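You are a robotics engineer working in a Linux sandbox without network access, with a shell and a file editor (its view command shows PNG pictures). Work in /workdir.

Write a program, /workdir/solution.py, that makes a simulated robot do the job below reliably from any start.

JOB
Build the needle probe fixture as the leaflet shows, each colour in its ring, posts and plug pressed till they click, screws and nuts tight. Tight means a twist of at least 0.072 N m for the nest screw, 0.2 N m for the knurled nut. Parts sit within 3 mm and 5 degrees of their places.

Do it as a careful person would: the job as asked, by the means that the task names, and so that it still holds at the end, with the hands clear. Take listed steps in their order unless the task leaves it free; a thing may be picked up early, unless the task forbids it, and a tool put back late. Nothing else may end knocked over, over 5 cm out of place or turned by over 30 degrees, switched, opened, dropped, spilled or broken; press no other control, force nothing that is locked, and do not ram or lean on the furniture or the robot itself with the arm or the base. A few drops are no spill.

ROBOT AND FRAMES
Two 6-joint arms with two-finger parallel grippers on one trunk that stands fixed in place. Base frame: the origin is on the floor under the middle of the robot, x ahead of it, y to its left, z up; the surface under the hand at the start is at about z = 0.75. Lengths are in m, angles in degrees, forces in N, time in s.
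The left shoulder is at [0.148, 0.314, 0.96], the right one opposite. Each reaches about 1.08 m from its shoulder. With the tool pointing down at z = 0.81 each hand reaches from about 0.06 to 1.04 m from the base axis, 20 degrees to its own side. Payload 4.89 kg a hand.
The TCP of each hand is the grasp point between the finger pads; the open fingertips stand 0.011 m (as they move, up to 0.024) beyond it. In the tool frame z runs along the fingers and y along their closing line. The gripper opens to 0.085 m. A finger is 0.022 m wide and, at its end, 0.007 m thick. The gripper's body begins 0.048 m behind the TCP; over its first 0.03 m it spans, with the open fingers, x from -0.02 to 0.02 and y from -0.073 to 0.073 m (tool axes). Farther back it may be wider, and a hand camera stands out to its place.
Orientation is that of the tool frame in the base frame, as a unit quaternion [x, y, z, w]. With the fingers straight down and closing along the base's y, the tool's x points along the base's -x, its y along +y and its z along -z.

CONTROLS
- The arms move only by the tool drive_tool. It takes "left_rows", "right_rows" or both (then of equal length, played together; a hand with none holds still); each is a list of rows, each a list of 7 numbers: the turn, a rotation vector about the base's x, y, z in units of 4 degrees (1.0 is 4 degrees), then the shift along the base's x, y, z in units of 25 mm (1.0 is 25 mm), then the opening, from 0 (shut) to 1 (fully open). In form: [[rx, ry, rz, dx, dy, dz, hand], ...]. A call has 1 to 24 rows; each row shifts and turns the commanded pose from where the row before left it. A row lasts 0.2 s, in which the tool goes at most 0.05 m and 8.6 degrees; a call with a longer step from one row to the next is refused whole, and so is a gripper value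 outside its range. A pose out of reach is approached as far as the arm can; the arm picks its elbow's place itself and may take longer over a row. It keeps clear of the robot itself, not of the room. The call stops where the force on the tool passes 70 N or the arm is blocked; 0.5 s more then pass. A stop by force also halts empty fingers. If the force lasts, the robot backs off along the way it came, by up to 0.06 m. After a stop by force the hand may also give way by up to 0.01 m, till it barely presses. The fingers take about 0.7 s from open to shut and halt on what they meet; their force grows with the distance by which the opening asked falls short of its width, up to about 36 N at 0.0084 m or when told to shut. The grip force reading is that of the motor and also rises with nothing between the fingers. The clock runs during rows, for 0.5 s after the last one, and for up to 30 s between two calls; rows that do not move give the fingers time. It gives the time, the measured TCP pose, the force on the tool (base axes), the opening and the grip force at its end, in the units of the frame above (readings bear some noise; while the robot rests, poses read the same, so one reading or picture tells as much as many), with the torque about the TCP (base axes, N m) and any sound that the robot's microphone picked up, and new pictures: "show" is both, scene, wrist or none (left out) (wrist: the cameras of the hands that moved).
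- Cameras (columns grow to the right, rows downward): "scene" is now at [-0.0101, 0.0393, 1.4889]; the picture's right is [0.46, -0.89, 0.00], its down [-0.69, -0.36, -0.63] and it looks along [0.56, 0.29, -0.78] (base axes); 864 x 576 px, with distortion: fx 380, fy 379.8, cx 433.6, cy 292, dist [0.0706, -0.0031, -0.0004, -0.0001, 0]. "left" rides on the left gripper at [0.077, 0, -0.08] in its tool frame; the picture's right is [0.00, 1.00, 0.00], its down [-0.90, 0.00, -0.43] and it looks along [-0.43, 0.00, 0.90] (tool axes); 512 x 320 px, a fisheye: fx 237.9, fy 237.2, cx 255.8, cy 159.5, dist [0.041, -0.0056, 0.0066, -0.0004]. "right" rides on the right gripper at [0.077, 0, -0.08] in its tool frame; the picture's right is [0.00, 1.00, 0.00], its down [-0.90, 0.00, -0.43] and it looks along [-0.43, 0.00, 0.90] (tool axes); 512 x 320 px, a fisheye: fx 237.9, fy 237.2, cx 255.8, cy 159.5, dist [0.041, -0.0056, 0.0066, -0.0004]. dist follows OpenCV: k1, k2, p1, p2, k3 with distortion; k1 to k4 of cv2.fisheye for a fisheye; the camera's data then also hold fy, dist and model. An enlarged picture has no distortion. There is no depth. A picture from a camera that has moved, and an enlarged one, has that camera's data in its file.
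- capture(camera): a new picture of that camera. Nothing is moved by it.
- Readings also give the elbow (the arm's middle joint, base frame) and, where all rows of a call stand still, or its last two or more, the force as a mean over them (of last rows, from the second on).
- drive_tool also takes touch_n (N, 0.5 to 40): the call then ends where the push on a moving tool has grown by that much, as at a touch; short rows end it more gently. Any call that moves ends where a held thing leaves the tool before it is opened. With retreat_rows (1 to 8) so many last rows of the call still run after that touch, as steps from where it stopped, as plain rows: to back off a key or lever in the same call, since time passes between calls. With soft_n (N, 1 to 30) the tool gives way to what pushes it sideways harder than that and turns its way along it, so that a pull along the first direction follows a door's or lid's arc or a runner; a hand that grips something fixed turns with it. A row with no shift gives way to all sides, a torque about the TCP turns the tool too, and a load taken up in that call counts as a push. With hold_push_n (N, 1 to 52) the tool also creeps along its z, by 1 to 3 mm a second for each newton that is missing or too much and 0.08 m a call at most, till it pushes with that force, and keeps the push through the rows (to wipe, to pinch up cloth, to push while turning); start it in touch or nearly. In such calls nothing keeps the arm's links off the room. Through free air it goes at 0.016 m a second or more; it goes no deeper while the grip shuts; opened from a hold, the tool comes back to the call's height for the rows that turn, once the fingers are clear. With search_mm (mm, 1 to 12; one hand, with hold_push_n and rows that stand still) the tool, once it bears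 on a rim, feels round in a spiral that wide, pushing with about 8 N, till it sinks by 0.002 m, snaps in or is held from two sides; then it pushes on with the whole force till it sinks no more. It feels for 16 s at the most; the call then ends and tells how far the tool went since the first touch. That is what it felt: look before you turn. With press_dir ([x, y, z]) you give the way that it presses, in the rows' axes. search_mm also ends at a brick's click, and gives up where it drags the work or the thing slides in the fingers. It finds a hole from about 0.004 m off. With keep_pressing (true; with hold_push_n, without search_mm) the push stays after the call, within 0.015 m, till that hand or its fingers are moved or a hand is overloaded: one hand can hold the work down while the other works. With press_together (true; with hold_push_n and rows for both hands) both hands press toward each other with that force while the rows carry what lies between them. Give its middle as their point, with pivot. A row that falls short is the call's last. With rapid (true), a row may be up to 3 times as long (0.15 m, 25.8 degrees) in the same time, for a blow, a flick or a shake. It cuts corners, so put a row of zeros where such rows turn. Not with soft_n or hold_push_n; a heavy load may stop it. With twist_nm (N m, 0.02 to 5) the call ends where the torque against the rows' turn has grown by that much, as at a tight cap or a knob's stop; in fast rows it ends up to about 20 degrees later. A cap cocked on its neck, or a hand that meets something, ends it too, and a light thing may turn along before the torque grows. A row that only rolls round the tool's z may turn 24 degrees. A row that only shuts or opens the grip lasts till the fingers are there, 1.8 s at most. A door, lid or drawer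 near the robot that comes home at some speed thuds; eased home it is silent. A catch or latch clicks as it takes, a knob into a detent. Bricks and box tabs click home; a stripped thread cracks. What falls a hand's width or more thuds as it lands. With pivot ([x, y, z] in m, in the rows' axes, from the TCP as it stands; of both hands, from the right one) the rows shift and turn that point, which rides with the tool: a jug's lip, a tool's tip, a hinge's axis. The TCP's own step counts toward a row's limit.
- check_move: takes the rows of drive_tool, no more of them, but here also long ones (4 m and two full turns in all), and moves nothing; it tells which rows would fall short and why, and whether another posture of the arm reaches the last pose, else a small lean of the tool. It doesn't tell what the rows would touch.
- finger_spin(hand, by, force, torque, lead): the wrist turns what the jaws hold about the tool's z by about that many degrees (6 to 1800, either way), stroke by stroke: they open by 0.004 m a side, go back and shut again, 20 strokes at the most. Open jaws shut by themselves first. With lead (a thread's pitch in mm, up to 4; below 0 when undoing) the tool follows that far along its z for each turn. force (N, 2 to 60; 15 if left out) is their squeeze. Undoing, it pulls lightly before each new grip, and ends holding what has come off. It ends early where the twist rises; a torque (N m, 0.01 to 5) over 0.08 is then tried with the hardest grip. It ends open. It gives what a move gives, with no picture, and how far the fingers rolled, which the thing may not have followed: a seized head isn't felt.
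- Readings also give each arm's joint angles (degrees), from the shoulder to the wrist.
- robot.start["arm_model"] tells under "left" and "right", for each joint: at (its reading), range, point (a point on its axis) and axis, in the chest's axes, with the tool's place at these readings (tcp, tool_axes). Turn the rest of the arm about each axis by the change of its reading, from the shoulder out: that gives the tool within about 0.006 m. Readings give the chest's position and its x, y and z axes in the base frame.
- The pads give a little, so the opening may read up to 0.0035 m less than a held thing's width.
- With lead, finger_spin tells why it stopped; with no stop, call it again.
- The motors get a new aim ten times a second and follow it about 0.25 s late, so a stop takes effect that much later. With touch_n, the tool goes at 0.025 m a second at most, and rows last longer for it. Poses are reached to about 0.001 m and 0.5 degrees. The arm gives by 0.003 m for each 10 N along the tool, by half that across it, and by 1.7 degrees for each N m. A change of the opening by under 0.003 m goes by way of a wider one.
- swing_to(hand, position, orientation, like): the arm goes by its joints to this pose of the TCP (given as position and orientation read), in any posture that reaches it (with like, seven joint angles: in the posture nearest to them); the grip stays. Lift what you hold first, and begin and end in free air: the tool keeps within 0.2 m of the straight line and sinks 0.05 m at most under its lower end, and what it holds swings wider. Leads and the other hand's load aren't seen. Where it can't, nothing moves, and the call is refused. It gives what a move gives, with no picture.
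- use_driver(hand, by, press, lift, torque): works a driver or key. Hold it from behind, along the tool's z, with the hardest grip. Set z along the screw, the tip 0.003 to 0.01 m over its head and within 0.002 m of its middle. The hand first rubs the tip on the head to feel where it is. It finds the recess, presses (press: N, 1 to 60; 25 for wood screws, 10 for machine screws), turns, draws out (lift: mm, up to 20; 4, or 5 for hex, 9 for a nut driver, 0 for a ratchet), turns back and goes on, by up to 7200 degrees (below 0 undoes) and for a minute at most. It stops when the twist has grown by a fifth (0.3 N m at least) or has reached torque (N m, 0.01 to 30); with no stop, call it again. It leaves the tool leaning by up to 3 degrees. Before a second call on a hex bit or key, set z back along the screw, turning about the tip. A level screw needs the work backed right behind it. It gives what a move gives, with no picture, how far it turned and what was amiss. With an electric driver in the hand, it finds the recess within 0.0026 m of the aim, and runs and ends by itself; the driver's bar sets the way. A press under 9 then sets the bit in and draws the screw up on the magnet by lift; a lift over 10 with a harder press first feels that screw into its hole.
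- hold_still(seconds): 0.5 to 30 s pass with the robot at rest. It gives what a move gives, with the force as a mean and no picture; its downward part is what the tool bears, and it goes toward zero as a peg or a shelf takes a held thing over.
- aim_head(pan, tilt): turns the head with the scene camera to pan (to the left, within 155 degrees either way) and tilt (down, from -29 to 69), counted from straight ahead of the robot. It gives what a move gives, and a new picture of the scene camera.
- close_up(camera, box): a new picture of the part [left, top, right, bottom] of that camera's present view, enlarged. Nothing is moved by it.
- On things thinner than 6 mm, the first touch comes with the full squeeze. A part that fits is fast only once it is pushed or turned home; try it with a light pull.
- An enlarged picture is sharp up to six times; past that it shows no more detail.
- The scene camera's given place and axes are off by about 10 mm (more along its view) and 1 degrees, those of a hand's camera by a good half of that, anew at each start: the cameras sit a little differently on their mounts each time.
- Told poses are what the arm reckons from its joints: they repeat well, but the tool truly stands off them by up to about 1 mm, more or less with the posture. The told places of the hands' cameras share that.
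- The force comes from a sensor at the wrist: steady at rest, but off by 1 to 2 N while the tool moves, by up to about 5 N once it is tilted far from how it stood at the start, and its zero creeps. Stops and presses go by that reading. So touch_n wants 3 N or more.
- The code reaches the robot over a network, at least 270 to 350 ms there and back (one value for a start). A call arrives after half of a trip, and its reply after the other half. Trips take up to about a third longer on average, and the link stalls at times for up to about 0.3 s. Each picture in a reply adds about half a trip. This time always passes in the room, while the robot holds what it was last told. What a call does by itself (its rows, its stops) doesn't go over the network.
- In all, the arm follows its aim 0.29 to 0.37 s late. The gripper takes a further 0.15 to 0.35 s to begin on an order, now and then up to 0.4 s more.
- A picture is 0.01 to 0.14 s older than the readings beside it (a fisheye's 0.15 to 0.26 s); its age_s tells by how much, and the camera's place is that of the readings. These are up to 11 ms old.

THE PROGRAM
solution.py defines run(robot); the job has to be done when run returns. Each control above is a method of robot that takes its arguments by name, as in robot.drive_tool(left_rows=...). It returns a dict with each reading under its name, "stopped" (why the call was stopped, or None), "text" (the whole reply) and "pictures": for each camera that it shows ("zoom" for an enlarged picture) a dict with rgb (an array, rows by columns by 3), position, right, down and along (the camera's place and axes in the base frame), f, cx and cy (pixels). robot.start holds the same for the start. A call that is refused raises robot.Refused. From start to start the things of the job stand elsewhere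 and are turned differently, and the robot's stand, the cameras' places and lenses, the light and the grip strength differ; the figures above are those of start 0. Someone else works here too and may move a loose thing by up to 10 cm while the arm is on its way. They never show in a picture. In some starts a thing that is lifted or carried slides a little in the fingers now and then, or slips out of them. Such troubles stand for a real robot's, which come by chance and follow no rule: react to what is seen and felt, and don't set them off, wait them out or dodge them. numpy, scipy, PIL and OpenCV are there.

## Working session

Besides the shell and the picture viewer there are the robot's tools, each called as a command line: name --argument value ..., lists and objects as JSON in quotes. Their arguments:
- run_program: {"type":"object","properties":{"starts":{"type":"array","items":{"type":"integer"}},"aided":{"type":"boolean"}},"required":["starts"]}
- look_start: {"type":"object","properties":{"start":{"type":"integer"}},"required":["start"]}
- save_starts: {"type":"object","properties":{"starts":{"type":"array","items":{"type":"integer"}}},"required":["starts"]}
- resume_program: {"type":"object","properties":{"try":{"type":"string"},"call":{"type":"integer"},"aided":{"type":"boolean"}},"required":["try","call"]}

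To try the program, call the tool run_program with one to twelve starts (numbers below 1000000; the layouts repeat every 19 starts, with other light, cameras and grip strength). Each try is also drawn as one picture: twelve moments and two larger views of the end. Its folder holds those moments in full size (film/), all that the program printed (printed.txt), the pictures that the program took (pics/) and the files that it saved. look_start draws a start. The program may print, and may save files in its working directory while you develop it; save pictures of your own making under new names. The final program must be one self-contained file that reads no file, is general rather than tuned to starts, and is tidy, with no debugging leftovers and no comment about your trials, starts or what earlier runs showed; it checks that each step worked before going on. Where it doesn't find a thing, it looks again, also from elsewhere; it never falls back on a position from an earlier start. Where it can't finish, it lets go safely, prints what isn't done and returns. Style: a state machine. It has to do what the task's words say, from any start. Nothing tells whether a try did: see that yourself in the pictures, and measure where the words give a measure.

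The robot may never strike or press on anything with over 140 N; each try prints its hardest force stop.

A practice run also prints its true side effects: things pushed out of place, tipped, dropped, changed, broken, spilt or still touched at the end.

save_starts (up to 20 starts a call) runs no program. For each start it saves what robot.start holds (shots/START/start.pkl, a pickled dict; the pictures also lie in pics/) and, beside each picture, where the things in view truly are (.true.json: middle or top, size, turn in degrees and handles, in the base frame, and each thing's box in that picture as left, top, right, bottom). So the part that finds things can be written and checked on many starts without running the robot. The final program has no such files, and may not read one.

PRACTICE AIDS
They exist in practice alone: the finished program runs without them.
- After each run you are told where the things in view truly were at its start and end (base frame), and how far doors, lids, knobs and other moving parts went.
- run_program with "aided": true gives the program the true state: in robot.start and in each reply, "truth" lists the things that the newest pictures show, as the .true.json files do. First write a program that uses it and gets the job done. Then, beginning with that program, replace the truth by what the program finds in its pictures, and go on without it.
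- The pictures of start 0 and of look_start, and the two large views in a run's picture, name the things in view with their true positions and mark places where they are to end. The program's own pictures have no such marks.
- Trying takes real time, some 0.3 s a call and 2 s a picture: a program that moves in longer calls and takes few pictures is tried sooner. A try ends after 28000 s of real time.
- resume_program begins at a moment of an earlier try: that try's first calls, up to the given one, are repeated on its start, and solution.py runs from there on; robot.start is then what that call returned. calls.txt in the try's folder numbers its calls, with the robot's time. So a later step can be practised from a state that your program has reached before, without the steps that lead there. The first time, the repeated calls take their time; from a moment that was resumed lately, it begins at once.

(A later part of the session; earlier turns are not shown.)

```bash
cd /workdir; cat src/d_vision.py
```

```text
# ---------------------------------------------------------------- vision

Sighting = namedtuple("Sighting", "quality pose")
STANDING = (5, 5, 0, 0, 0, 8)
FREE = (10, 10, 10, 15, 15, 15)
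FALLEN = (5, 5, 1.5, 8, 8, 10)
STEADY = (1, 0.5, 0.15, 0.5, 1, 0.5)
SUNK = (0.15, 0.5, 5, 0.5, 1, 0.5)
SWUNG = (4, 0.5, 5, 1, 12, 1)
IN_PLACE = (0.4, 0.4, 3, 1, 1, 1)
EDGE_BINS = 8
CELL = 4.0
WOOD = np.array([1.135, 1.0, 0.845])


def ramp(value, zero, one):
    return np.clip((value - zero) / (one - zero), 0, 1)


def colour_maps(rgb):
    """How well each pixel fits each named colour, from 0 to 1."""
    smooth = cv2.GaussianBlur(rgb.astype(np.float32) / 255, (0, 0), 0.8)
    hue, strength, value = cv2.split(cv2.cvtColor(smooth, cv2.COLOR_RGB2HSV))

    def tint(middle, spread, weak, strong):
        near = ramp(np.abs(wrap(hue - middle)), spread + 6, spread)
        return near * ramp(strength, weak, strong) * ramp(value, 0.12, 0.22)

    warmth = (smooth[..., 0] - smooth[..., 2]) / (value + 0.05)
    steel = ramp(warmth, 0.22, 0.08) * ramp(strength * value, 0.42, 0.32)
    return {"red": tint(357, 14, 0.3, 0.5), "orange": tint(26, 9, 0.48, 0.62),
            "brass": np.maximum(tint(47, 12, 0.38, 0.52), tint(66, 20, 0.14, 0.24)),
            "yellow": tint(53, 9, 0.42, 0.58),
            "green": tint(135, 30, 0.25, 0.4), "blue": tint(220, 15, 0.35, 0.55),
            "black": ramp(value, 0.5, 0.36) * ramp(strength * value, 0.2, 0.12),
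            "steel": steel, "pale": steel * ramp(value, 0.3, 0.42),
            "white": np.maximum(steel, ramp(strength, 0.3, 0.18)) * ramp(value, 0.33, 0.46),
            "wood": tint(42, 20, 0.0, 0.2) * ramp(strength, 0.66, 0.56) * ramp(value, 0.3, 0.4)
                    + ramp(smooth[..., :2].min(2), 0.96, 0.99)}


def white_balance(pictures):
    """Gains for red, green and blue that take out the colour cast; most of what is seen is the table's wood."""
    pixels = np.vstack([picture.rgb[::8, ::8].reshape(-1, 3) for picture in pictures]) + 1.0
    gains = WOOD / np.median(pixels / pixels[:, 1:2], axis=0)
    return np.clip(gains / gains.min(), 1, 1.25)


def edge_strength(across, along):
    """From 0 to 1, given the squared colour slopes across and along a supposed edge."""
    return across / (across + 40.0) * (across / (across + along + 1e-6)) ** 3


class Picture:
    """An enlarged picture from the hand's camera."""

    def __init__(self, data, gripper, mount_error, gains):
        self.rgb = np.asarray(data["rgb"], np.uint8)
        self.size = np.array(self.rgb.shape[1::-1])
        self.focal, self.centre = data["f"], np.array([data["cx"], data["cy"]])
        self.told = told_camera(data)
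        self.gripper = gripper
        self.correct(mount_error)
        self.balance(gains)

    def balance(self, gains):
        self.colours = colour_maps(np.minimum(self.rgb * gains, 255))

    def correct(self, mount_error):
        self.camera = self.told @ mount_error
        self.eye = self.camera[:3, 3]

    def project(self, points):
        local = (points - self.eye) @ self.camera[:3, :3]
        return local[..., :2] / np.maximum(local[..., 2:], 1.0) * self.focal + self.centre

    def scale(self, point):
        """Pixels to the mm."""
        return self.focal / max((point - self.eye) @ self.camera[:3, 2], 50.0)

    def contains(self, pixels):
        return ((pixels > 2) & (pixels < self.size - 3)).all(-1)

    def cells(self, pixels):
        whole = np.clip(np.rint(pixels), 0, self.size - 1).astype(int)
        return whole[..., 1], whole[..., 0]

    def shows(self, points, screens=(), grow=-0.1):
        """Which points are in the picture and behind neither the gripper nor a (shape, pose)."""
        seen = self.contains(self.project(points))
        for shape, frame in (self.gripper, *screens):
            back = inverse(frame)
            seen[seen] = ~shape.hides(apply(back, points[seen]), apply(back, self.eye), grow)
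        return seen

    def colour_at(self, name, points, outside=0.0):
        pixels = self.project(points)
        return np.where(self.contains(pixels), self.colours[name][self.cells(pixels)], outside)

    def slope(self, blur):
        return self.slope_at(round(2 * np.log2(max(blur / 0.7, 1))))

    @lru_cache(maxsize=12)
    def slope_at(self, level):
        blur = 0.7 * 2 ** (level / 2)
        smooth = cv2.GaussianBlur(self.rgb.astype(np.float32), (0, 0), blur)
        gain = np.hypot(blur, 1.0) / np.hypot(0.7, 1.0) / 8
        return [cv2.Sobel(smooth, -1, dx, 1 - dx, scale=gain) for dx in (1, 0)]

    @lru_cache(maxsize=2)
    def edge_map(self, slack):
        """Edge strength by direction, spread over so many pixels."""
        dx, dy = self.slope(slack / 3)
        xx, xy, yy = (dx * dx).sum(2), (dx * dy).sum(2), (dy * dy).sum(2)
        disc = cv2.getStructuringElement(cv2.MORPH_ELLIPSE, (2 * slack - 1,) * 2)
        maps = []
        for c, s, _ in compass(2 * EDGE_BINS)[:EDGE_BINS].tolist():
            across = np.maximum(c * c * xx + 2 * c * s * xy + s * s * yy, 0)
            spread = cv2.dilate(edge_strength(across / 3, (xx + yy - across) / 3), disc)
            maps.append(cv2.GaussianBlur(spread, (0, 0), slack / 2))
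        return np.array(maps)

    def specks(self, screens):
        """How much each pixel stands out from what is round it, away from the edges of the known things."""
        scale = self.focal * -self.camera[2, 2] / (self.eye[2] - TABLE)
        plain = cv2.medianBlur(self.rgb, int(17 * scale) | 1)
        odd = ramp(np.abs(np.sqrt(self.rgb / 255) - np.sqrt(plain / 255)).max(2), 0.045, 0.16)
        for screen in screens:
            pixels = self.outline(*screen)[1]
            for pixel in np.rint(pixels[self.contains(pixels)]).astype(int).tolist():
                cv2.circle(odd, pixel, round(2.5 * scale), 0, -1)
        return cv2.GaussianBlur(odd, (0, 0), 3 * scale) - cv2.GaussianBlur(odd, (0, 0), 9 * scale)

    def outline(self, shape, frame):
        """The shape's edges as points in the base frame, their pixels and their normals there."""
        points, tangents = shape.outline(apply(inverse(frame), self.eye))
        world = apply(frame, points)
        pixels = self.project(world)
        along = unit(self.project(apply(frame, points + 0.1 * tangents)) - pixels)
        return world, pixels, along[:, ::-1] * (-1, 1)

    def find_edges(self, pixels, normals, doubt):
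        """For each pixel, how far along its normal the picture has an edge, and how surely."""
        pitch = max(0.5, doubt / 4)
        offsets = np.arange(-12, 13) * pitch
        grid = (pixels[:, None] + normals[:, None] * offsets[:, None]).astype(np.float32)
        dx, dy = (cv2.remap(part, grid, None, cv2.INTER_LINEAR) for part in self.slope(doubt / 3))
        nx, ny = normals[:, 0, None, None], normals[:, 1, None, None]
        across, along = ((dx * nx + dy * ny) ** 2).sum(2), ((dy * nx - dx * ny) ** 2).sum(2)
        size = np.sqrt(across)
        before, here, after = size[:, :-2], size[:, 1:-1], size[:, 2:]
        peak = (here >= before) & (here > after)
        bend = np.minimum(before - 2 * here + after, -1e-6)
        offsets = offsets[1:-1] + peak * pitch * (before - after) / (2 * bend)
        sure = peak * edge_strength(across, along)[:, 1:-1] * np.exp(-0.5 * (offsets / doubt) ** 2)
        share = sure ** 2 * here
        return (share * offsets).sum(1) / (share.sum(1) + 1e-9), sure.max(1)

    def match(self, kind, frame, doubt, screens=()):
        """Visible edge points, the ways in which they'd move to the picture's edges, how far, how surely."""
        world, pixels, normals = self.outline(kind.shape, frame)
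        seen = self.shows(world, screens)
        if not seen.any():
            return np.zeros((0, 3)), np.zeros((0, 3)), np.zeros(0), np.zeros(0)
        world, pixels, normals = world[seen], pixels[seen], normals[seen]
        offsets, sure = self.find_edges(pixels, normals, max(1.0, doubt * self.scale(kind.centre(frame))))
        inward = -(normals * (pixels - self.centre)).sum(1) / self.focal
        ways = np.c_[normals, inward] @ self.camera[:3, :3].T
        return world, ways, offsets * ((world - self.eye) @ self.camera[:3, 2]) / self.focal, sure


def told_camera(data):
    axes = Rotation.from_matrix(np.c_[data["right"], data["down"], data["along"]]).as_matrix()
    return pose(1000 * np.asarray(data["position"]), axes)


def fit(pictures, kind, guess, freedom, doubt, screens=(), axes=np.eye(3)):
    """Draws a pose onto the pictures' edges.

    'freedom' is how far the guess may be off along and about the axes; 'doubt' is how far
    from the outline the edges are sought at first.
    """
    centre = kind.centre(guess)
    spread = np.kron(np.eye(2), axes) * np.array(freedom, float)
    change, frame = np.zeros(6), guess
    for reach in np.geomspace(doubt, 0.15, 12):
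        normal, pull = np.eye(6), -change
        for picture in pictures:
            world, ways, gaps, sure = picture.match(kind, frame, reach, screens)
            rows = np.c_[ways, np.radians(np.cross(world - kind.centre(frame), ways))] @ spread
            weights = sure * (3000.0 if kind.flat else 500.0) / max(len(sure), 30)
            normal = normal + rows.T @ (rows * weights[:, None])
            pull = pull + rows.T @ (gaps * weights)
        change = change + np.linalg.solve(normal, pull)
        move = spread @ change
        frame = shifted(turned(guess, move[3:], centre), move[:3])
    return frame


def edge_quality(picture, kind, frame, screens=(), share=0.7):
    """From 0 to 1: how well the picture has the kind's edges at this pose; 'share' of them should be in view."""
    sure = picture.match(kind, frame, 0.3, screens)[3]
    return float(sure.sum() / max(len(sure), share * len(picture.outline(kind.shape, frame)[0])))


def colour_quality(picture, kind, frame, screens):
    """From 0 to 1: how well the picture has the kind's colours at this pose."""
    spots = apply(frame, kind.shape.spots)
    seen = picture.shows(spots, screens)
    fits = np.array([picture.colour_at(name, spot) for name, spot in zip(kind.colours(frame), spots)])
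    return float(ramp(fits[seen].sum() / max(seen.sum(), 1), 0.15, 0.7))


def quality(picture, kind, frame, screens=()):
    return edge_quality(picture, kind, frame, screens) * colour_quality(picture, kind, frame, screens)


def coloured_places(picture, kind, attitude, places):
    """The places at which the kind's colours fit in that attitude, and how well."""
    spots = apply(attitude, kind.shape.spots)
    missed = np.zeros(len(places))
    for name, spot in zip(kind.colours(attitude), spots):
        missed = missed + 1 - picture.colour_at(name, places + spot, outside=0.5)
        keep = missed < 0.5 * len(spots)
        places, missed = places[keep], missed[keep]
    return places, 1 - missed / len(spots)


def likely_places(picture, kind, attitude, places):
    """A finer grid round those places at which the kind's main colour is about, and the scale there."""
    anchors = places + apply(attitude, kind.anchor)
    pixels = picture.project(anchors)
    inside = picture.contains(pixels)
    if not inside.any():
        return places[inside], 1.0
    scale = picture.scale(anchors[inside].mean(0))
    window = np.ones((1 + 2 * round((CELL / 2 + min(kind.radius / 6, 12)) * scale),) * 2, np.uint8)
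    about = cv2.dilate(picture.colours[kind.shape.colours[0]], window)[picture.cells(pixels)] > 0.5
    parts = round(CELL / kind.grid)
    finer = [(x, y, 0) for x, y in product(((np.arange(parts) + 0.5) / parts - 0.5) * CELL, repeat=2)]
    return (places[inside & about, None] + finer).reshape(-1, 3), scale


def edge_scores(picture, edges, outline, places, count):
    """The mean edge strength at so many of an outline's points, if it is moved by each of the places."""
    world, _, normals = (part[np.linspace(0, len(part) - 1, count).astype(int)] for part in outline)
    bins = np.rint(np.arctan2(normals[:, 1], normals[:, 0]) / np.pi * EDGE_BINS).astype(int) % EDGE_BINS
    pixels = picture.project(places[:, None] + world)
    return np.where(picture.contains(pixels), edges[(bins, *picture.cells(pixels))], 0.2).mean(1)


def guesses(picture, kind, attitudes, places):
    """Rough sightings from trying each of some equally high attitudes at each place."""
    places, scale = likely_places(picture, kind, attitudes[0], places)
    found = []
    for attitude in attitudes if len(places) else ():
        fitting, colour = coloured_places(picture, kind, attitude, places)
        edges = picture.edge_map(max(1, round(kind.grid * scale * 0.7)))
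        tiles = np.floor(fitting[:, :2] / max(25, kind.radius)) @ (1, 1000)
        for tile in np.unique(tiles):
            here = np.flatnonzero(tiles == tile)
            middle = fitting[here].mean(0)
            outline = picture.outline(kind.shape, shifted(attitude, middle))
            for count in (14, 70):
                scores = edge_scores(picture, edges, outline, fitting[here] - middle, count) * (0.5 + colour[here])
                here = here[np.argsort(-scores)[:20]]
            found.append(Sighting(scores.max(), shifted(attitude, fitting[here[0]])))
    return found


def best_first(sightings):
    return sorted(sightings, key=lambda sighting: -sighting.quality)


def detect(picture, kind, places, screens=(), fallen=False):
    """Sightings of a kind that stands, or if fallen also lies, near one of the places; best first."""
    found = []
    for axes in kind.rests * fallen or [np.eye(3)]:
        tried = []
        for guess in best_first(guesses(picture, kind, kind.attitudes(axes), places)):
            spots = apply(guess.pose, kind.shape.spots)
            known = any(np.abs(spots - other).max() < 3 * kind.grid + kind.radius / 10 for other in tried)
            if known or picture.shows(spots, screens).mean() < 0.3:
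                continue
            tried.append(spots)
            freedom = FREE if kind.flat else STANDING if tilt_of(guess.pose) < 1 else FALLEN
            found.append(sight(picture, kind, guess.pose, freedom, kind.grid, screens))
            if len(tried) == 4:
                break
    return best_first(found)


def sight(picture, kind, guess, freedom, doubt, screens):
    frame = fit([picture], kind, guess, freedom, doubt, screens)
    return Sighting(quality(picture, kind, frame, screens), frame)


def borrowed(picture, kind, frame, screens):
    """The share of an outline that runs along the edges of the other things."""
    world, pixels, normals = picture.outline(kind.shape, frame)
    scale, shared = picture.scale(kind.centre(frame)), np.zeros(len(world), bool)
    for screen in screens:
        _, other_pixels, other_normals = picture.outline(*screen)
        gaps = (other_pixels - pixels[:, None]) / scale
        shared |= ((np.linalg.norm(gaps, axis=2) < 2.5) & (np.abs((gaps * normals[:, None]).sum(2)) < 0.7)
                   & (np.abs(normals @ other_normals.T) > 0.95)).any(1)
    return float((shared & picture.shows(world, screens)).mean())


def confirm(pictures, kind, frame, screens):
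    """A sighting as judged from all of the pictures that should show it; it counts less if only one does."""
    spots = apply(frame, kind.shape.spots)
    witnesses = [picture for picture in pictures if picture.shows(spots, screens).mean() > 0.6]

    def judged(guess):
        marks = [quality(picture, kind, guess, screens) - borrowed(picture, kind, guess, screens) / 2
                 for picture in witnesses]
        return Sighting(sum(marks) / max(len(marks), 1.4), guess)

    if len(witnesses) < 2:
        return judged(frame)
    level, free = (judged(fit(witnesses, kind, frame, freedom, 2, screens)) for freedom in (STANDING, FREE))
    return level if tilt_of(level.pose) < 1 and level.quality > free.quality - 0.05 else free


def recognise(picture, kind, frame, screens):
    """The best sighting of a thing that should be about where it was."""
    freedom = FREE if kind.flat else STANDING
    return best_first(sight(picture, kind, shifted(frame, offset), freedom, 1.2 * kind.grid, screens)
                      for offset in (np.zeros(3), *(2.5 * compass(6))))[0]


def find_in_hand(picture, kind, expected, tool):
    """The best sighting of a held part, which may have sunk or swung between the pads."""
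    across, pads = tool[:3, 1], apply(tool, (0, 0, 18))
    axes = np.c_[unit(np.cross(across, UP)), across, UP]

    def best(freedom, angles, shifts):
        starts = (shifted(turned(expected, across * angle, pads), axes @ (x, 0, z))
                  for angle, (x, z) in product(angles, shifts))
        frames = (fit([picture], kind, start, freedom, 1.6, axes=axes) for start in starts)
        return best_first(Sighting(edge_quality(picture, kind, frame), frame) for frame in frames)[0]

    found = [best(STEADY, [0], [(0, 0)]),
             best(SUNK, [0], [(0, -z) for z in (2, 5, 8, 11)]),
             best(SWUNG, (0, -12, 12, -24, 24), ((0, 0), (0, -4), (0, -8), (-4, -2), (4, -2)))]
    DEV.say('    held', *[x for s in found for x in (s.quality, off(inverse(tool) @ s.pose, inverse(tool) @ expected)[[0, 1, 2, 4]])])  #dev
    return found[np.argmax([sighting.quality for sighting in found] - np.array([0, 0.03, 0.09]))]


def grid_around(point, radius, height):
    offsets = np.arange(-radius, radius + 1, CELL)
    return np.array([(point[0] + x, point[1] + y, height) for x, y in product(offsets, offsets)])


def calibrate(pictures, frames, plate_height):
    """The camera's mounting error and the base's pose, from the base as fitted in each picture."""
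    marks = BASE.shape.points[::5]
    targets = [picture.project(apply(frame, marks)) for picture, frame in zip(pictures, frames)]

    def unpack(values):
        return (pose(values[:3], turn(values[3:6])),
                pose((values[6], values[7], plate_height - PLATE), yaw=values[8]))

    def misses(values):
        mount_error, base = unpack(values)
        for picture in pictures:
            picture.correct(mount_error)
        return np.concatenate([(picture.project(apply(base, marks)) - target).ravel()
                               for picture, target in zip(pictures, targets)] + [values[3:6]])

    start = np.r_[np.zeros(6), frames[0][:2, 3], yaw_of(frames[0])]
    result = least_squares(misses, start, loss="soft_l1")
    return (*unpack(result.x), float(np.abs(misses(result.x)).mean()))
```

```bash
cd /workdir; cat src/e_arm.py src/f_bench.py
```

```text
# ---------------------------------------------------------------- the arm

SHOULDER = np.array([60.0, 420.0, 960.0])
SIDE_OFFSET, WRIST_OFFSET, HAND_LENGTH, LONGEST_SPAN = 134.0, 100.0, 242.0, 800.0
CLEAR_HEIGHT = TABLE + 92
WIDE_OPEN = 85.0


class Dropped(Exception):
    """The held part has left the fingers."""


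class Blocked(Exception):
    """A move through free air did not get to its end."""


def arm_posture(tool):
    """For a tool pose: the arm's bearing, the span of its long links and the height of their end."""
    wrist = tool[:3, 3] - HAND_LENGTH * tool[:3, 2] - SHOULDER
    bearing = np.arctan2(wrist[1], wrist[0]) + np.arcsin(min(SIDE_OFFSET / np.hypot(*wrist[:2]), 1))
    ahead = np.array([np.cos(bearing), np.sin(bearing), 0])
    joint = wrist - WRIST_OFFSET * unit(np.cross(tool[:3, 2], np.cross(UP, ahead)))
    return np.degrees(bearing), np.hypot(joint @ ahead, joint[2]), joint[2] + SHOULDER[2]


def heading(tool):
    """The tool's roll, counted as the wrist has to turn for it, and its lean as a rotation vector."""
    lean, bearing = swing(-UP, tool[:3, 2]), arm_posture(tool)[0]
    return bearing + wrap(yaw_of(turn(-lean) @ tool[:3, :3] @ FINGERS_DOWN) - bearing), lean


def raised(tool, load=()):
    """The pose over this one at which the hand and its load are above all on the table."""
    lowest = apply(tool, np.vstack([hand_corners(12), *load]))[:, 2].min()
    return shifted(tool, UP * max(CLEAR_HEIGHT - lowest, 0))


def strain(tool):
    """How awkward a tool pose is for the arm; infinite if it is out of reach."""
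    (bearing, _, height), (roll, lean) = arm_posture(tool), heading(tool)
    span = arm_posture(shifted(tool, UP * (CLEAR_HEIGHT - TABLE)))[1]
    if not 200 < span < LONGEST_SPAN or abs(roll - bearing) > 160 or height < TABLE + 145 or tilt_of(tool) < 118:
        return np.inf
    return abs(roll) / 90 + np.linalg.norm(lean) / 15 + 3 * ramp(span, LONGEST_SPAN - 25, LONGEST_SPAN)


def is_near(tool, other):
    return level_gap(tool[:, 3], other[:, 3]) < 45 and np.linalg.norm(rotvec_of(tool[:3, :3] @ other[:3, :3].T)) < 35


def path(start, end, step):
    """Poses from one to the other, a row apart."""
    (roll, lean), (end_roll, end_lean) = heading(start), heading(end)
    shift, angle = end[:3, 3] - start[:3, 3], abs(end_roll - roll) + np.linalg.norm(end_lean - lean)
    count = int(max(np.linalg.norm(shift) / step, angle / 8.3)) + 1
    return [pose(start[:3, 3] + part * shift,
                 turn(lean + part * (end_lean - lean)) @ turn(UP * (roll + part * (end_roll - roll))) @ FINGERS_DOWN)
            for part in np.arange(1, count + 1) / count]


class Arm:
    """The left arm. 'tool' is its measured pose and 'aim' the commanded one."""

    def __init__(self, robot):
        self.robot = robot
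        self.load, self.load_width, self.clicked = (), None, False
        self.read(robot.start)
        self.aim, self.opening = self.tool, self.width
        self.lens = robot.start["pictures"]["left"]
        self.mount = inverse(self.tool) @ told_camera(self.lens)
        self.mount_error, self.gains = np.eye(4), np.ones(3)

    def read(self, reply):
        self.tool = pose(1000 * np.array(reply["left_position"]),
                         Rotation.from_quat(reply["left_orientation"]).as_matrix())
        self.width = 1000 * reply["left_width"]
        self.stop = reply["stopped"] or ""
        self.clicked |= "heard: snap" in reply["text"]
        DEV.reply(self, reply)  #dev
        if self.stop or "out of reach" in reply["text"]:
            self.aim = self.tool
        if self.load_width and ("left the tool" in self.stop or self.width < self.load_width / 2):
            self.load, self.load_width = (), None
            raise Dropped

    def play(self, poses, openings=None, **options):
        """Runs through poses, one to a row; tells whether it was stopped on the way."""
        steps = list(zip(poses, openings or [self.opening] * len(poses)))
        for first in range(0, len(steps), 24):
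            rows = []
            for target, self.opening in steps[first:first + 24]:
                rows.append([*rotvec_of(target[:3, :3] @ self.aim[:3, :3].T) / 4,
                             *(target[:3, 3] - self.aim[:3, 3]) / 25, min(self.opening / WIDE_OPEN, 1)])
                self.aim = target
            self.read(self.robot.drive_tool(left_rows=np.round(rows, 6).tolist(), **options))
            if self.stop:
                return True
        return False

    def move(self, *targets, step=40):
        """Moves through free air by way of the targets."""
        poses = [self.aim]
        for target in targets:
            poses += path(poses[-1], target, step)
        if self.play(poses[1:]) or np.linalg.norm(self.tool[:3, 3] - poses[-1][:3, 3]) > 6:
            raise Blocked
        self.aim = self.tool

    def rise(self):
        if raised(self.aim, self.load)[2, 3] > self.aim[2, 3] + 3:
            self.move(raised(self.aim, self.load), step=12 if self.load_width else 20)

    def travel(self, target, lane):
        """Goes to the target, or over it if it is low; far moves and turns are made no farther out than the lane."""
        self.rise()
        ends = [self.aim, raised(target, self.load)]
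        if not is_near(*ends):
            ends[1:1] = [shifted(end, (min(lane - end[0, 3], 0), 0, 0)) for end in ends]
        self.move(*(raised(stage, self.load) for leg in zip(ends, ends[1:]) for stage in path(*leg, 38)), step=49)

    def lower(self, stages, force):
        """Goes straight down by stages of (height, step) till it meets this force; tells whether it did."""
        poses = [self.aim]
        for height, step in stages:
            if height < poses[-1][2, 3]:
                poses += path(poses[-1], shifted(poses[-1], UP * (height - poses[-1][2, 3])), step)
        return self.play(poses[1:], touch_n=force)

    def feel_for_hole(self):
        self.play([self.aim] * 3, hold_push_n=8, search_mm=4, press_dir=[0, 0, -1])
        self.aim = self.tool

    def hold(self, corners):
        """Notes that a part with these corners (tool frame) is between the fingers."""
        self.load, self.load_width = corners, self.width

    def open_to(self, opening):
        self.load, self.load_width = (), None
        if opening != self.opening:
            self.play([self.aim], [opening])

    def shut_on(self, width):
        """Shuts the fingers on a thing of this width; tells whether it is there."""
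        if width > 20:
            self.open_to(width - 6)  # no farther yet: empty fingers reach down as they shut
        if self.width > width - 2.5:
            self.open_to(0)
        return abs(self.width - width) < 2.5

    def pinch(self):
        """Shuts the fingers by steps till they squeeze something lightly; tells whether they do."""
        while self.opening > 0 and self.width < self.opening + 1.3:
            self.open_to(max(self.opening - 3.1, 0))
        return self.width > 3.5

    def spin(self, **options):
        self.read(self.robot.finger_spin(hand="left", **options))
        self.aim, self.opening = self.tool, self.width

    def look(self, point, radius):
        """An enlarged picture of what lies within the radius of a point."""
        local = apply(inverse(self.tool @ self.mount @ self.mount_error), point)
        angle = np.arctan2(np.hypot(*local[:2]), local[2])
        outward = self.lens["f"] * angle * (1 + self.lens["dist"][0] * angle ** 2) * unit(local[:2])
        size = np.array(self.lens["rgb"].shape[1::-1])
        half = int(np.clip(self.lens["f"] * np.arctan2(radius, np.linalg.norm(local)), 43, size[1] / 2))
        middle = np.clip(np.rint(outward + (self.lens["cx"], self.lens["cy"])), half, size - half).astype(int)
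        reply = self.robot.close_up(camera="left", box=np.r_[middle - half, middle + half].tolist())
        DEV.picture(self, reply)  #dev
        return Picture(reply["pictures"]["zoom"], (finger_shape(self.width), self.tool), self.mount_error, self.gains)

    def outlook(self, point, roll, distance):
        """A tool pose from which the camera sees the point aslant, out of the glare and past the fingers."""
        axes = turn(UP * roll) @ turn((0, -12, 0)) @ FINGERS_DOWN
        sight = turn(UP * roll) @ turn((0, -27, 0)) @ -UP
        return pose(point - distance * sight - axes @ self.mount[:3, 3], axes)


def park_right_arm(robot):
    """Takes the right hand up and out of the way; tells whether it got there."""
    here = 1000 * np.array(robot.start["right_position"])
    for target in ((min(here[0], 500), here[1], 1100), (400, -520, 1100)):
        count = int(np.linalg.norm(target - here) / 45) + 1
        row = [0.0, 0.0, 0.0, *((target - here) / count / 25).tolist(), 1.0]
        here = 1000 * np.array(robot.drive_tool(right_rows=[row] * count)["right_position"])
    return here[1] < -400


# ---------------------------------------------------------------- the bench

Plan = namedtuple("Plan", "cost grip tool opening goal")
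GRID = np.stack(np.meshgrid(np.arange(300, 1200, CELL), np.arange(-260, 1040, CELL), [0.0], indexing="ij"), -1)[:, :, 0]
WITHIN_REACH = np.linalg.norm(GRID[..., :2] - SHOULDER[:2], axis=-1) < 1080
UNSEEN, BARE, COVERED, CLUTTER = range(4)
FAINT, PLAIN = 0.28, 0.4
RELEASE_GAP = 5.0
SPARE_OPENINGS = ((3.5, 6), (7, 2), (14, 0))  # how much wider than a part the fingers come down, at what cost
HANDY = np.array([480.0, 380.0, TABLE])


def cells_of(points):
    index = np.rint((np.asarray(points)[..., :2] - GRID[0, 0, :2]) / CELL)
    return tuple(np.moveaxis(np.clip(index, 0, np.array(GRID.shape[:2]) - 1).astype(int), -1, 0))


def morph(mask, operation, across):
    return cv2.morphologyEx(mask.astype(np.uint8), operation, np.ones((int(across / CELL) | 1,) * 2)) > 0


class Thing:
    def __init__(self, kind, frame):
        self.kind, self.pose, self.loose = kind, frame, bool(kind.grips)

    def centre(self):
        return self.kind.centre(self.pose)

    def surface(self):
        return apply(self.pose, self.kind.surface)

    def distance(self, points):
        return self.kind.shape.distance(apply(inverse(self.pose), points))


class Bench:
    """What is known to be where, and how the hand can get at it."""

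    def __init__(self):
        self.table = TABLE
        self.things = []
        self.ground = np.full(GRID.shape[:2], UNSEEN)
        self.walls, self.walled_off = np.zeros((0, 3)), ~WITHIN_REACH
        self.failed_tools, self.missed_places = [], []
        self.trails, self.dead_ends = defaultdict(list), []

    def loose(self, kind):
        return [thing for thing in self.things if thing.kind is kind and thing.loose]

    def others(self, *but):
        return [thing for thing in self.things if thing not in but]

    def screens(self, *but):
        return [(thing.kind.shape, thing.pose) for thing in self.others(*but)]

    def forget(self, thing, place):
        """Takes a thing off the list, leaving a trail to the place where it may be."""
        self.things = self.others(thing)
        self.trails[thing.kind].append(place)

    def settled(self, kind, frame):
        """The pose, raised out of the table if it is in it."""
        return shifted(frame, UP * max(self.table - apply(frame, kind.surface)[:, 2].min(), 0))

    def heights(self, *but):
        """For each cell of the table, the top of what is known to be there."""
        tops = np.full(GRID.shape[:2], self.table)
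        for thing in self.others(*but):
            points = thing.surface()
            np.maximum.at(tops, cells_of(points), points[:, 2])
        return cv2.morphologyEx(tops, cv2.MORPH_CLOSE, np.ones((3, 3)))

    def note_ground(self, pictures):
        """Marks where the table is bare, and where it holds something that is no part of the kit.

        What was once seen bare stays so, as the hand's shadow can look like clutter.
        """
        cells = GRID + UP * self.table
        for picture in pictures:
            seen = picture.shows(cells, grow=2)
            self.ground[seen & (picture.colour_at("wood", cells) > 0.5)] = BARE
            odd = seen & (self.ground != BARE)
            self.ground[odd & (self.ground == UNSEEN)] = COVERED
            odd[odd] = picture.shows(cells[odd], self.screens(), grow=4)
            self.ground[odd] = CLUTTER

    def note_walls(self):
        """Takes whatever is large and stands behind bare table, as the leaflet does, for a wall."""
        bare = self.ground == BARE
        labels = cv2.connectedComponents(morph(bare, cv2.MORPH_CLOSE, 12).astype(np.uint8))[1]
        bare &= labels == np.bincount(labels[bare], minlength=1).argmax()
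        labels = cv2.connectedComponents(morph(~bare, cv2.MORPH_OPEN, 130).astype(np.uint8))[1]
        outer = np.isin(labels, np.r_[labels[-1], labels[:, 0], labels[:, -1]]) & (labels > 0)
        large = morph(outer, cv2.MORPH_DILATE, 20) & ~bare
        foot = large & ~morph(large, cv2.MORPH_ERODE, 12) & np.maximum.accumulate(bare, axis=0)
        self.walls = (GRID[foot][::2, None] + np.outer(self.table + np.arange(0, 330, 10), UP)).reshape(-1, 3)
        self.walled_off = self.walled_off | large

    def empty_slots(self):
        """Poses in the probe block at which no probe is known to be."""
        slots = [block.pose @ slot for block in self.things if block.kind is BLOCK for slot in BLOCK_SLOTS]
        return [slot for slot in slots
                if all(thing.distance(apply(slot, [UP * 43]))[0] > 0 for thing in self.things)]

    def is_free(self, kind, frame):
        """Whether a thing could be there, as nothing else is."""
        points = apply(frame, kind.surface[::3])
        overlaps = ((thing.distance(points) < (2 if thing.kind is kind else -1.5)).mean() for thing in self.things)
        return (points[:, 2].min() > self.table - 6 and self.walled_off[cells_of(points)].mean() < 0.5
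                and all(overlap < 0.15 for overlap in overlaps))

    def credit(self, kind, sighting):
        """A sighting's quality, less if it would hover or be sunk in something, or where the hand has missed."""
        points = apply(sighting.pose, kind.surface)
        gap = min(points[:, 2].min() - self.table, *(thing.distance(points).min() for thing in self.things))
        misses = sum(level_gap(place, kind.centre(sighting.pose)) < 10 for place in self.missed_places)
        return sighting.quality - (0 if kind.flat else 0.12 * ramp(abs(gap), 1.5, 3.5)) - 0.05 * misses

    def rank(self, kind, sighting):
        """A sighting's credit, and more with bare table round it."""
        ring = kind.centre(sighting.pose) + (kind.radius + 4) * compass(16)
        return self.credit(kind, sighting) + 0.2 * (self.ground[cells_of(ring)] == BARE).mean()

    def places(self, kind, fallen):
        """Points on which a thing could stand: on the table, and if it has fallen also on other things."""
        tops = self.heights()
        on_table = kind.flat | (cv2.erode(tops, np.ones((3, 3))) < self.table + 1)
        tops = cv2.dilate(tops, np.ones((3, 3)))
        return np.vstack([GRID[on_table & ~self.walled_off] + UP * self.table,
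                          (GRID + tops[..., None] * UP)[fallen & (tops > self.table + 1)]])

    def candidates(self, pictures, kind, fallen):
        """Sightings of a kind where nothing is known to be, likeliest first."""
        places, screens = self.places(kind, fallen), self.screens()
        found = [sighting for picture in pictures for sighting in detect(picture, kind, places, screens, fallen)
                 if sighting.quality > FAINT]
        if fallen:
            found = [confirm(pictures, kind, sighting.pose, screens) for sighting in found]
        found = [sighting for sighting in found if self.is_free(kind, sighting.pose)]
        found.sort(key=lambda sighting: -self.rank(kind, sighting))
        DEV.say('  cand', kind.name, [(round(float(s.quality), 2), *kind.centre(s.pose).round().astype(int).tolist(), round(tilt_of(s.pose))) for s in found[:8]])  #dev
        return found

    def specks(self, pictures):
        """The places at which the pictures show something small that isn't known, plainest first."""
        places, screens, total, count = GRID + (self.heights()[..., None] + 4) * UP, self.screens(), 0, 0.5
        for picture in pictures:
            seen = picture.shows(places, screens) & picture.shows(places, grow=5) & ~self.walled_off
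            total, count = total + seen * picture.specks(screens)[picture.cells(picture.project(places))], count + seen
        marks, ring = total / np.maximum(count, 2), np.pad(np.zeros((9, 9), np.uint8), 1, constant_values=1)
        marks -= np.maximum(cv2.dilate(marks, ring), 0) / 2
        return places.reshape(-1, 3)[np.argsort(-marks.ravel())[:min(200, (marks > 0.05).sum())]]

    def leads(self, pictures, kind):
        """A few places that are worth a closer look for a lost part."""
        if kind is SCREW:
            places = self.specks(pictures)
        else:
            places = [kind.centre(sighting.pose) for sighting in self.candidates(pictures, kind, fallen=True)]
        leads = []
        for place in places:
            if all(level_gap(place, other) > 20 for other in leads + self.dead_ends):
                leads.append(place)
        return leads[:4]

    def discover(self, pictures, kind, count=1, fallen=False):
        """Adds up to so many further things of a kind that the pictures show."""
        for sighting in self.candidates(pictures, kind, fallen):
            plain = self.credit(kind, sighting) > (0.5 if kind.flat else 0.36 if fallen else PLAIN)
            if count and plain and self.is_free(kind, sighting.pose):
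                self.things.append(Thing(kind, self.settled(kind, sighting.pose)))
                self.things[-1].quality = sighting.quality  #dev
                count -= 1

    def discover_probes(self, pictures):
        """Adds the probes that the pictures show in their block."""
        for slot in self.empty_slots():
            found = []
            for picture, kind in product(pictures, PROBES.values()):
                if picture.colour_at(kind.shape.colours[0], apply(slot, kind.shape.spots)).mean() > 0.3:
                    frame = fit([picture], kind, slot, STANDING, 2, self.screens())
                    found.append((quality(picture, kind, frame, self.screens()), Thing(kind, frame)))
            best, thing = max(found, key=lambda option: option[0], default=(0, None))
            if best > FAINT:
                thing.quality = best  #dev
                self.things.append(thing)

    def lying_on(self, thing):
        """A loose thing that lies on this one, if any."""
        tops = self.heights(*self.others(thing))
        for other in self.others(thing):
            points = other.surface()
            over = tops[cells_of(points)] > self.table
            if other.loose and over.sum() > 20 and points[over, 2].min() > thing.pose[2, 3] + 3:
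                return other
        return None

    def propped_up(self):
        """The largest loose flat thing that isn't flat on the table, and so may hide another."""
        propped = [thing for thing in self.things
                   if thing.loose and thing.kind.flat and thing.pose[2, 3] > self.table + 3]
        return max(propped, key=lambda thing: thing.kind.radius, default=None)

    def revise(self, pictures):
        """Forgets the loose things that the pictures should show and don't, and finds the probes anew."""
        for thing in [thing for thing in self.things if thing.loose or thing.kind in (BLOCK, RACK)]:
            screens, spots = self.screens(thing), apply(thing.pose, thing.kind.shape.spots)
            witnesses = [picture for picture in pictures if picture.shows(spots, screens).mean() > 0.7
                         and picture.shows(apply(thing.pose, thing.kind.corners), grow=4).mean() > 0.8]
            if witnesses and all(recognise(picture, thing.kind, thing.pose, screens).quality < FAINT
                                 for picture in witnesses):
                DEV.say('  gone', thing.kind.name, loud=True)  #dev
                self.forget(thing, thing.centre())
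        for kind in (BLOCK, RACK):
            if all(thing.kind is not kind for thing in self.things):
                self.discover(pictures, kind)
        self.discover_probes(pictures)

    def resting_places(self, thing):
        """Lists of poses at which to set a thing down: upright first, and then on its side."""
        kind = thing.kind
        if kind in PROBES.values():
            yield self.empty_slots()
        elif kind is not SCREW:
            yield self.spare_places(thing, kind.attitudes(np.eye(3), 45))
        if not kind.flat:
            yield self.spare_places(thing, kind.crosswise(kind.rests[0]))

    def resting_place(self, thing, grip):
        """Where to set down a thing that is held with this grip, or None."""
        for goals in self.resting_places(thing):
            frames = [frame for goal in goals for frame in thing.kind.alike(goal)]
            frame = self.best_hold(frames, grip, grip.width + RELEASE_GAP, self.solids(thing))[1]
            if frame is not None:
                return frame
        return None

    def spare_places(self, thing, attitudes):
        """For each attitude, a pose on the bare table with as much room round it as can be had."""
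        taken = (self.ground != BARE) | (self.heights() > self.table)
        room = CELL * cv2.distanceTransform((~morph(taken, cv2.MORPH_OPEN, 8)).astype(np.uint8), cv2.DIST_L2, 5)
        places = GRID[::4, ::4].reshape(-1, 3) + UP * self.table
        poses = []
        for attitude in attitudes:
            outline = apply(attitude, thing.kind.surface[::len(thing.kind.surface) // 100 + 1])
            least = room[cells_of(places[:, None] + outline)].min(1)
            best = np.argmax(np.minimum(least, 70) - np.linalg.norm(places - (thing.centre() + HANDY) / 2, axis=1) / 10)
            if least[best] > 12:
                poses.append(shifted(attitude, places[best]))
        return poses

    def crowding(self, tool, width, opening, solids):
        """How tight it is round the hand in this pose; infinite if it would touch something."""
        hand = hand_shape(opening)
        tool = tool @ pose((0, 0, max(fingertip(width) - fingertip(opening), 0)))

        def clearance(points, reach):
            near = points[np.abs(points[:, :2] - tool[:2, 3]).max(1) < reach]
            return hand.distance(apply(inverse(tool), near)).min(initial=99)

        reach = 110 + 3 * (180 - tilt_of(tool))
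        gap = min(clearance(solids, reach), clearance(self.walls, reach) - 2)
        if gap < 0.3 or apply(tool, hand_corners(round(opening)))[:, 2].min() < self.table + 0.6:
            return np.inf
        clutter = GRID[self.ground == CLUTTER] + UP * self.table
        failures = sum(np.linalg.norm(failed[:3, 3] - tool[:3, 3]) < 12
                       and np.linalg.norm(rotvec_of(failed[:3, :3] @ tool[:3, :3].T)) < 40
                       for failed in self.failed_tools)
        return (12 / (1 + min(gap, 11)) - 1 + 8 * failures
                + 7 * ramp(clearance(clutter + UP * 14, reach), 6, -1)
                + 3 * ramp(clearance(clutter + UP * 35, reach), 6, -1))

    def best_hold(self, frames, grip, opening, solids):
        """The cost and the pose of the easiest of a part's poses to hold it in with this grip."""
        best = (np.inf, None)
        for cost, frame in sorted(((strain(frame @ grip.tool), frame) for frame in frames), key=lambda x: x[0]):
            if cost >= best[0] - 0.5:
                break
            cost += self.crowding(frame @ grip.tool, grip.width, opening, solids)
            best = min(best, (cost, frame), key=lambda option: option[0])
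        return best

    def can_hold(self, thing, frame, grip):
        return self.best_hold([frame], grip, grip.width + RELEASE_GAP, self.solids(thing))[1] is not None

    def solids(self, *but):
        return np.vstack([thing.surface() for thing in self.others(*but)])

    def resting_plan(self, thing):
        """A way to set a thing down where it is easier to take, or None."""
        plans = (self.plan(thing, goals, thing.kind.grips) for goals in self.resting_places(thing))
        return next(filter(None, plans), None)

    def turning_plan(self, thing):
        """A way to stand an upturned flat thing on one end, leaning to the side on which it will be upright; or None."""
        kind = thing.kind
        goals = [turned(place, -side * 76 * place[:3, 1], apply(place, (side * kind.corners[0, 0], 0, 0)))
                 for place in self.spare_places(thing, kind.attitudes(np.eye(3), 30)) for side in (1, -1)]
        return self.plan(thing, goals, turning_grips(kind))

    def rescue_plan(self, thing):
        """A way to bring a thing into the open anyhow, and to tip it over if it stands on its head; or None."""
        kind, frame = thing.kind, thing.kind.alike(thing.pose)[0]
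        grips = makeshift_grips(kind, frame)
        corners = np.array([apply(frame @ grip.tool, hand_corners(round(grip.width + 3))) for grip in grips])
        free = corners[..., 2].min(1) > self.table + 0.6
        for other in self.others(thing):
            free[free] = (other.distance(corners[free].reshape(-1, 3)) > 0.3).reshape(-1, corners.shape[1]).all(1)
        grips = sorted(list(compress(grips, free))[:600], key=lambda grip: grip.cost)
        DEV.say('  makeshift', free.sum())  #dev
        attitudes = kind.crosswise(frame[:3, :3] if kind.flat or tilt_of(frame) < 150 else turn(TOPPLING))
        return self.plan(thing, [shifted(goal, UP * 6) for goal in self.spare_places(thing, attitudes)], grips)

    def plan(self, thing, goals, grips):
        """The easiest way to take a thing with one of the grips and put it at one of the goals, or None."""
        sources, solids = thing.kind.alike(thing.pose), self.solids(thing)
        goals = [frame for goal in goals for frame in thing.kind.alike(goal)]
        best = Plan(np.inf, *[None] * 4)
        for grip in grips:
            if grip.cost >= best.cost - 1:
                break
            putting, goal = self.best_hold(goals, grip, grip.width + RELEASE_GAP, solids)
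            taking = 0
            for spare, extra in SPARE_OPENINGS:
                if grip.cost + putting + taking >= best.cost:
                    break
                taking, source = self.best_hold(sources, grip, grip.width + spare, solids)
                cost = grip.cost + putting + taking + extra
                if cost < best.cost:
                    best = Plan(cost, grip, source @ grip.tool, grip.width + spare, goal)
        return best if best.grip else None
```

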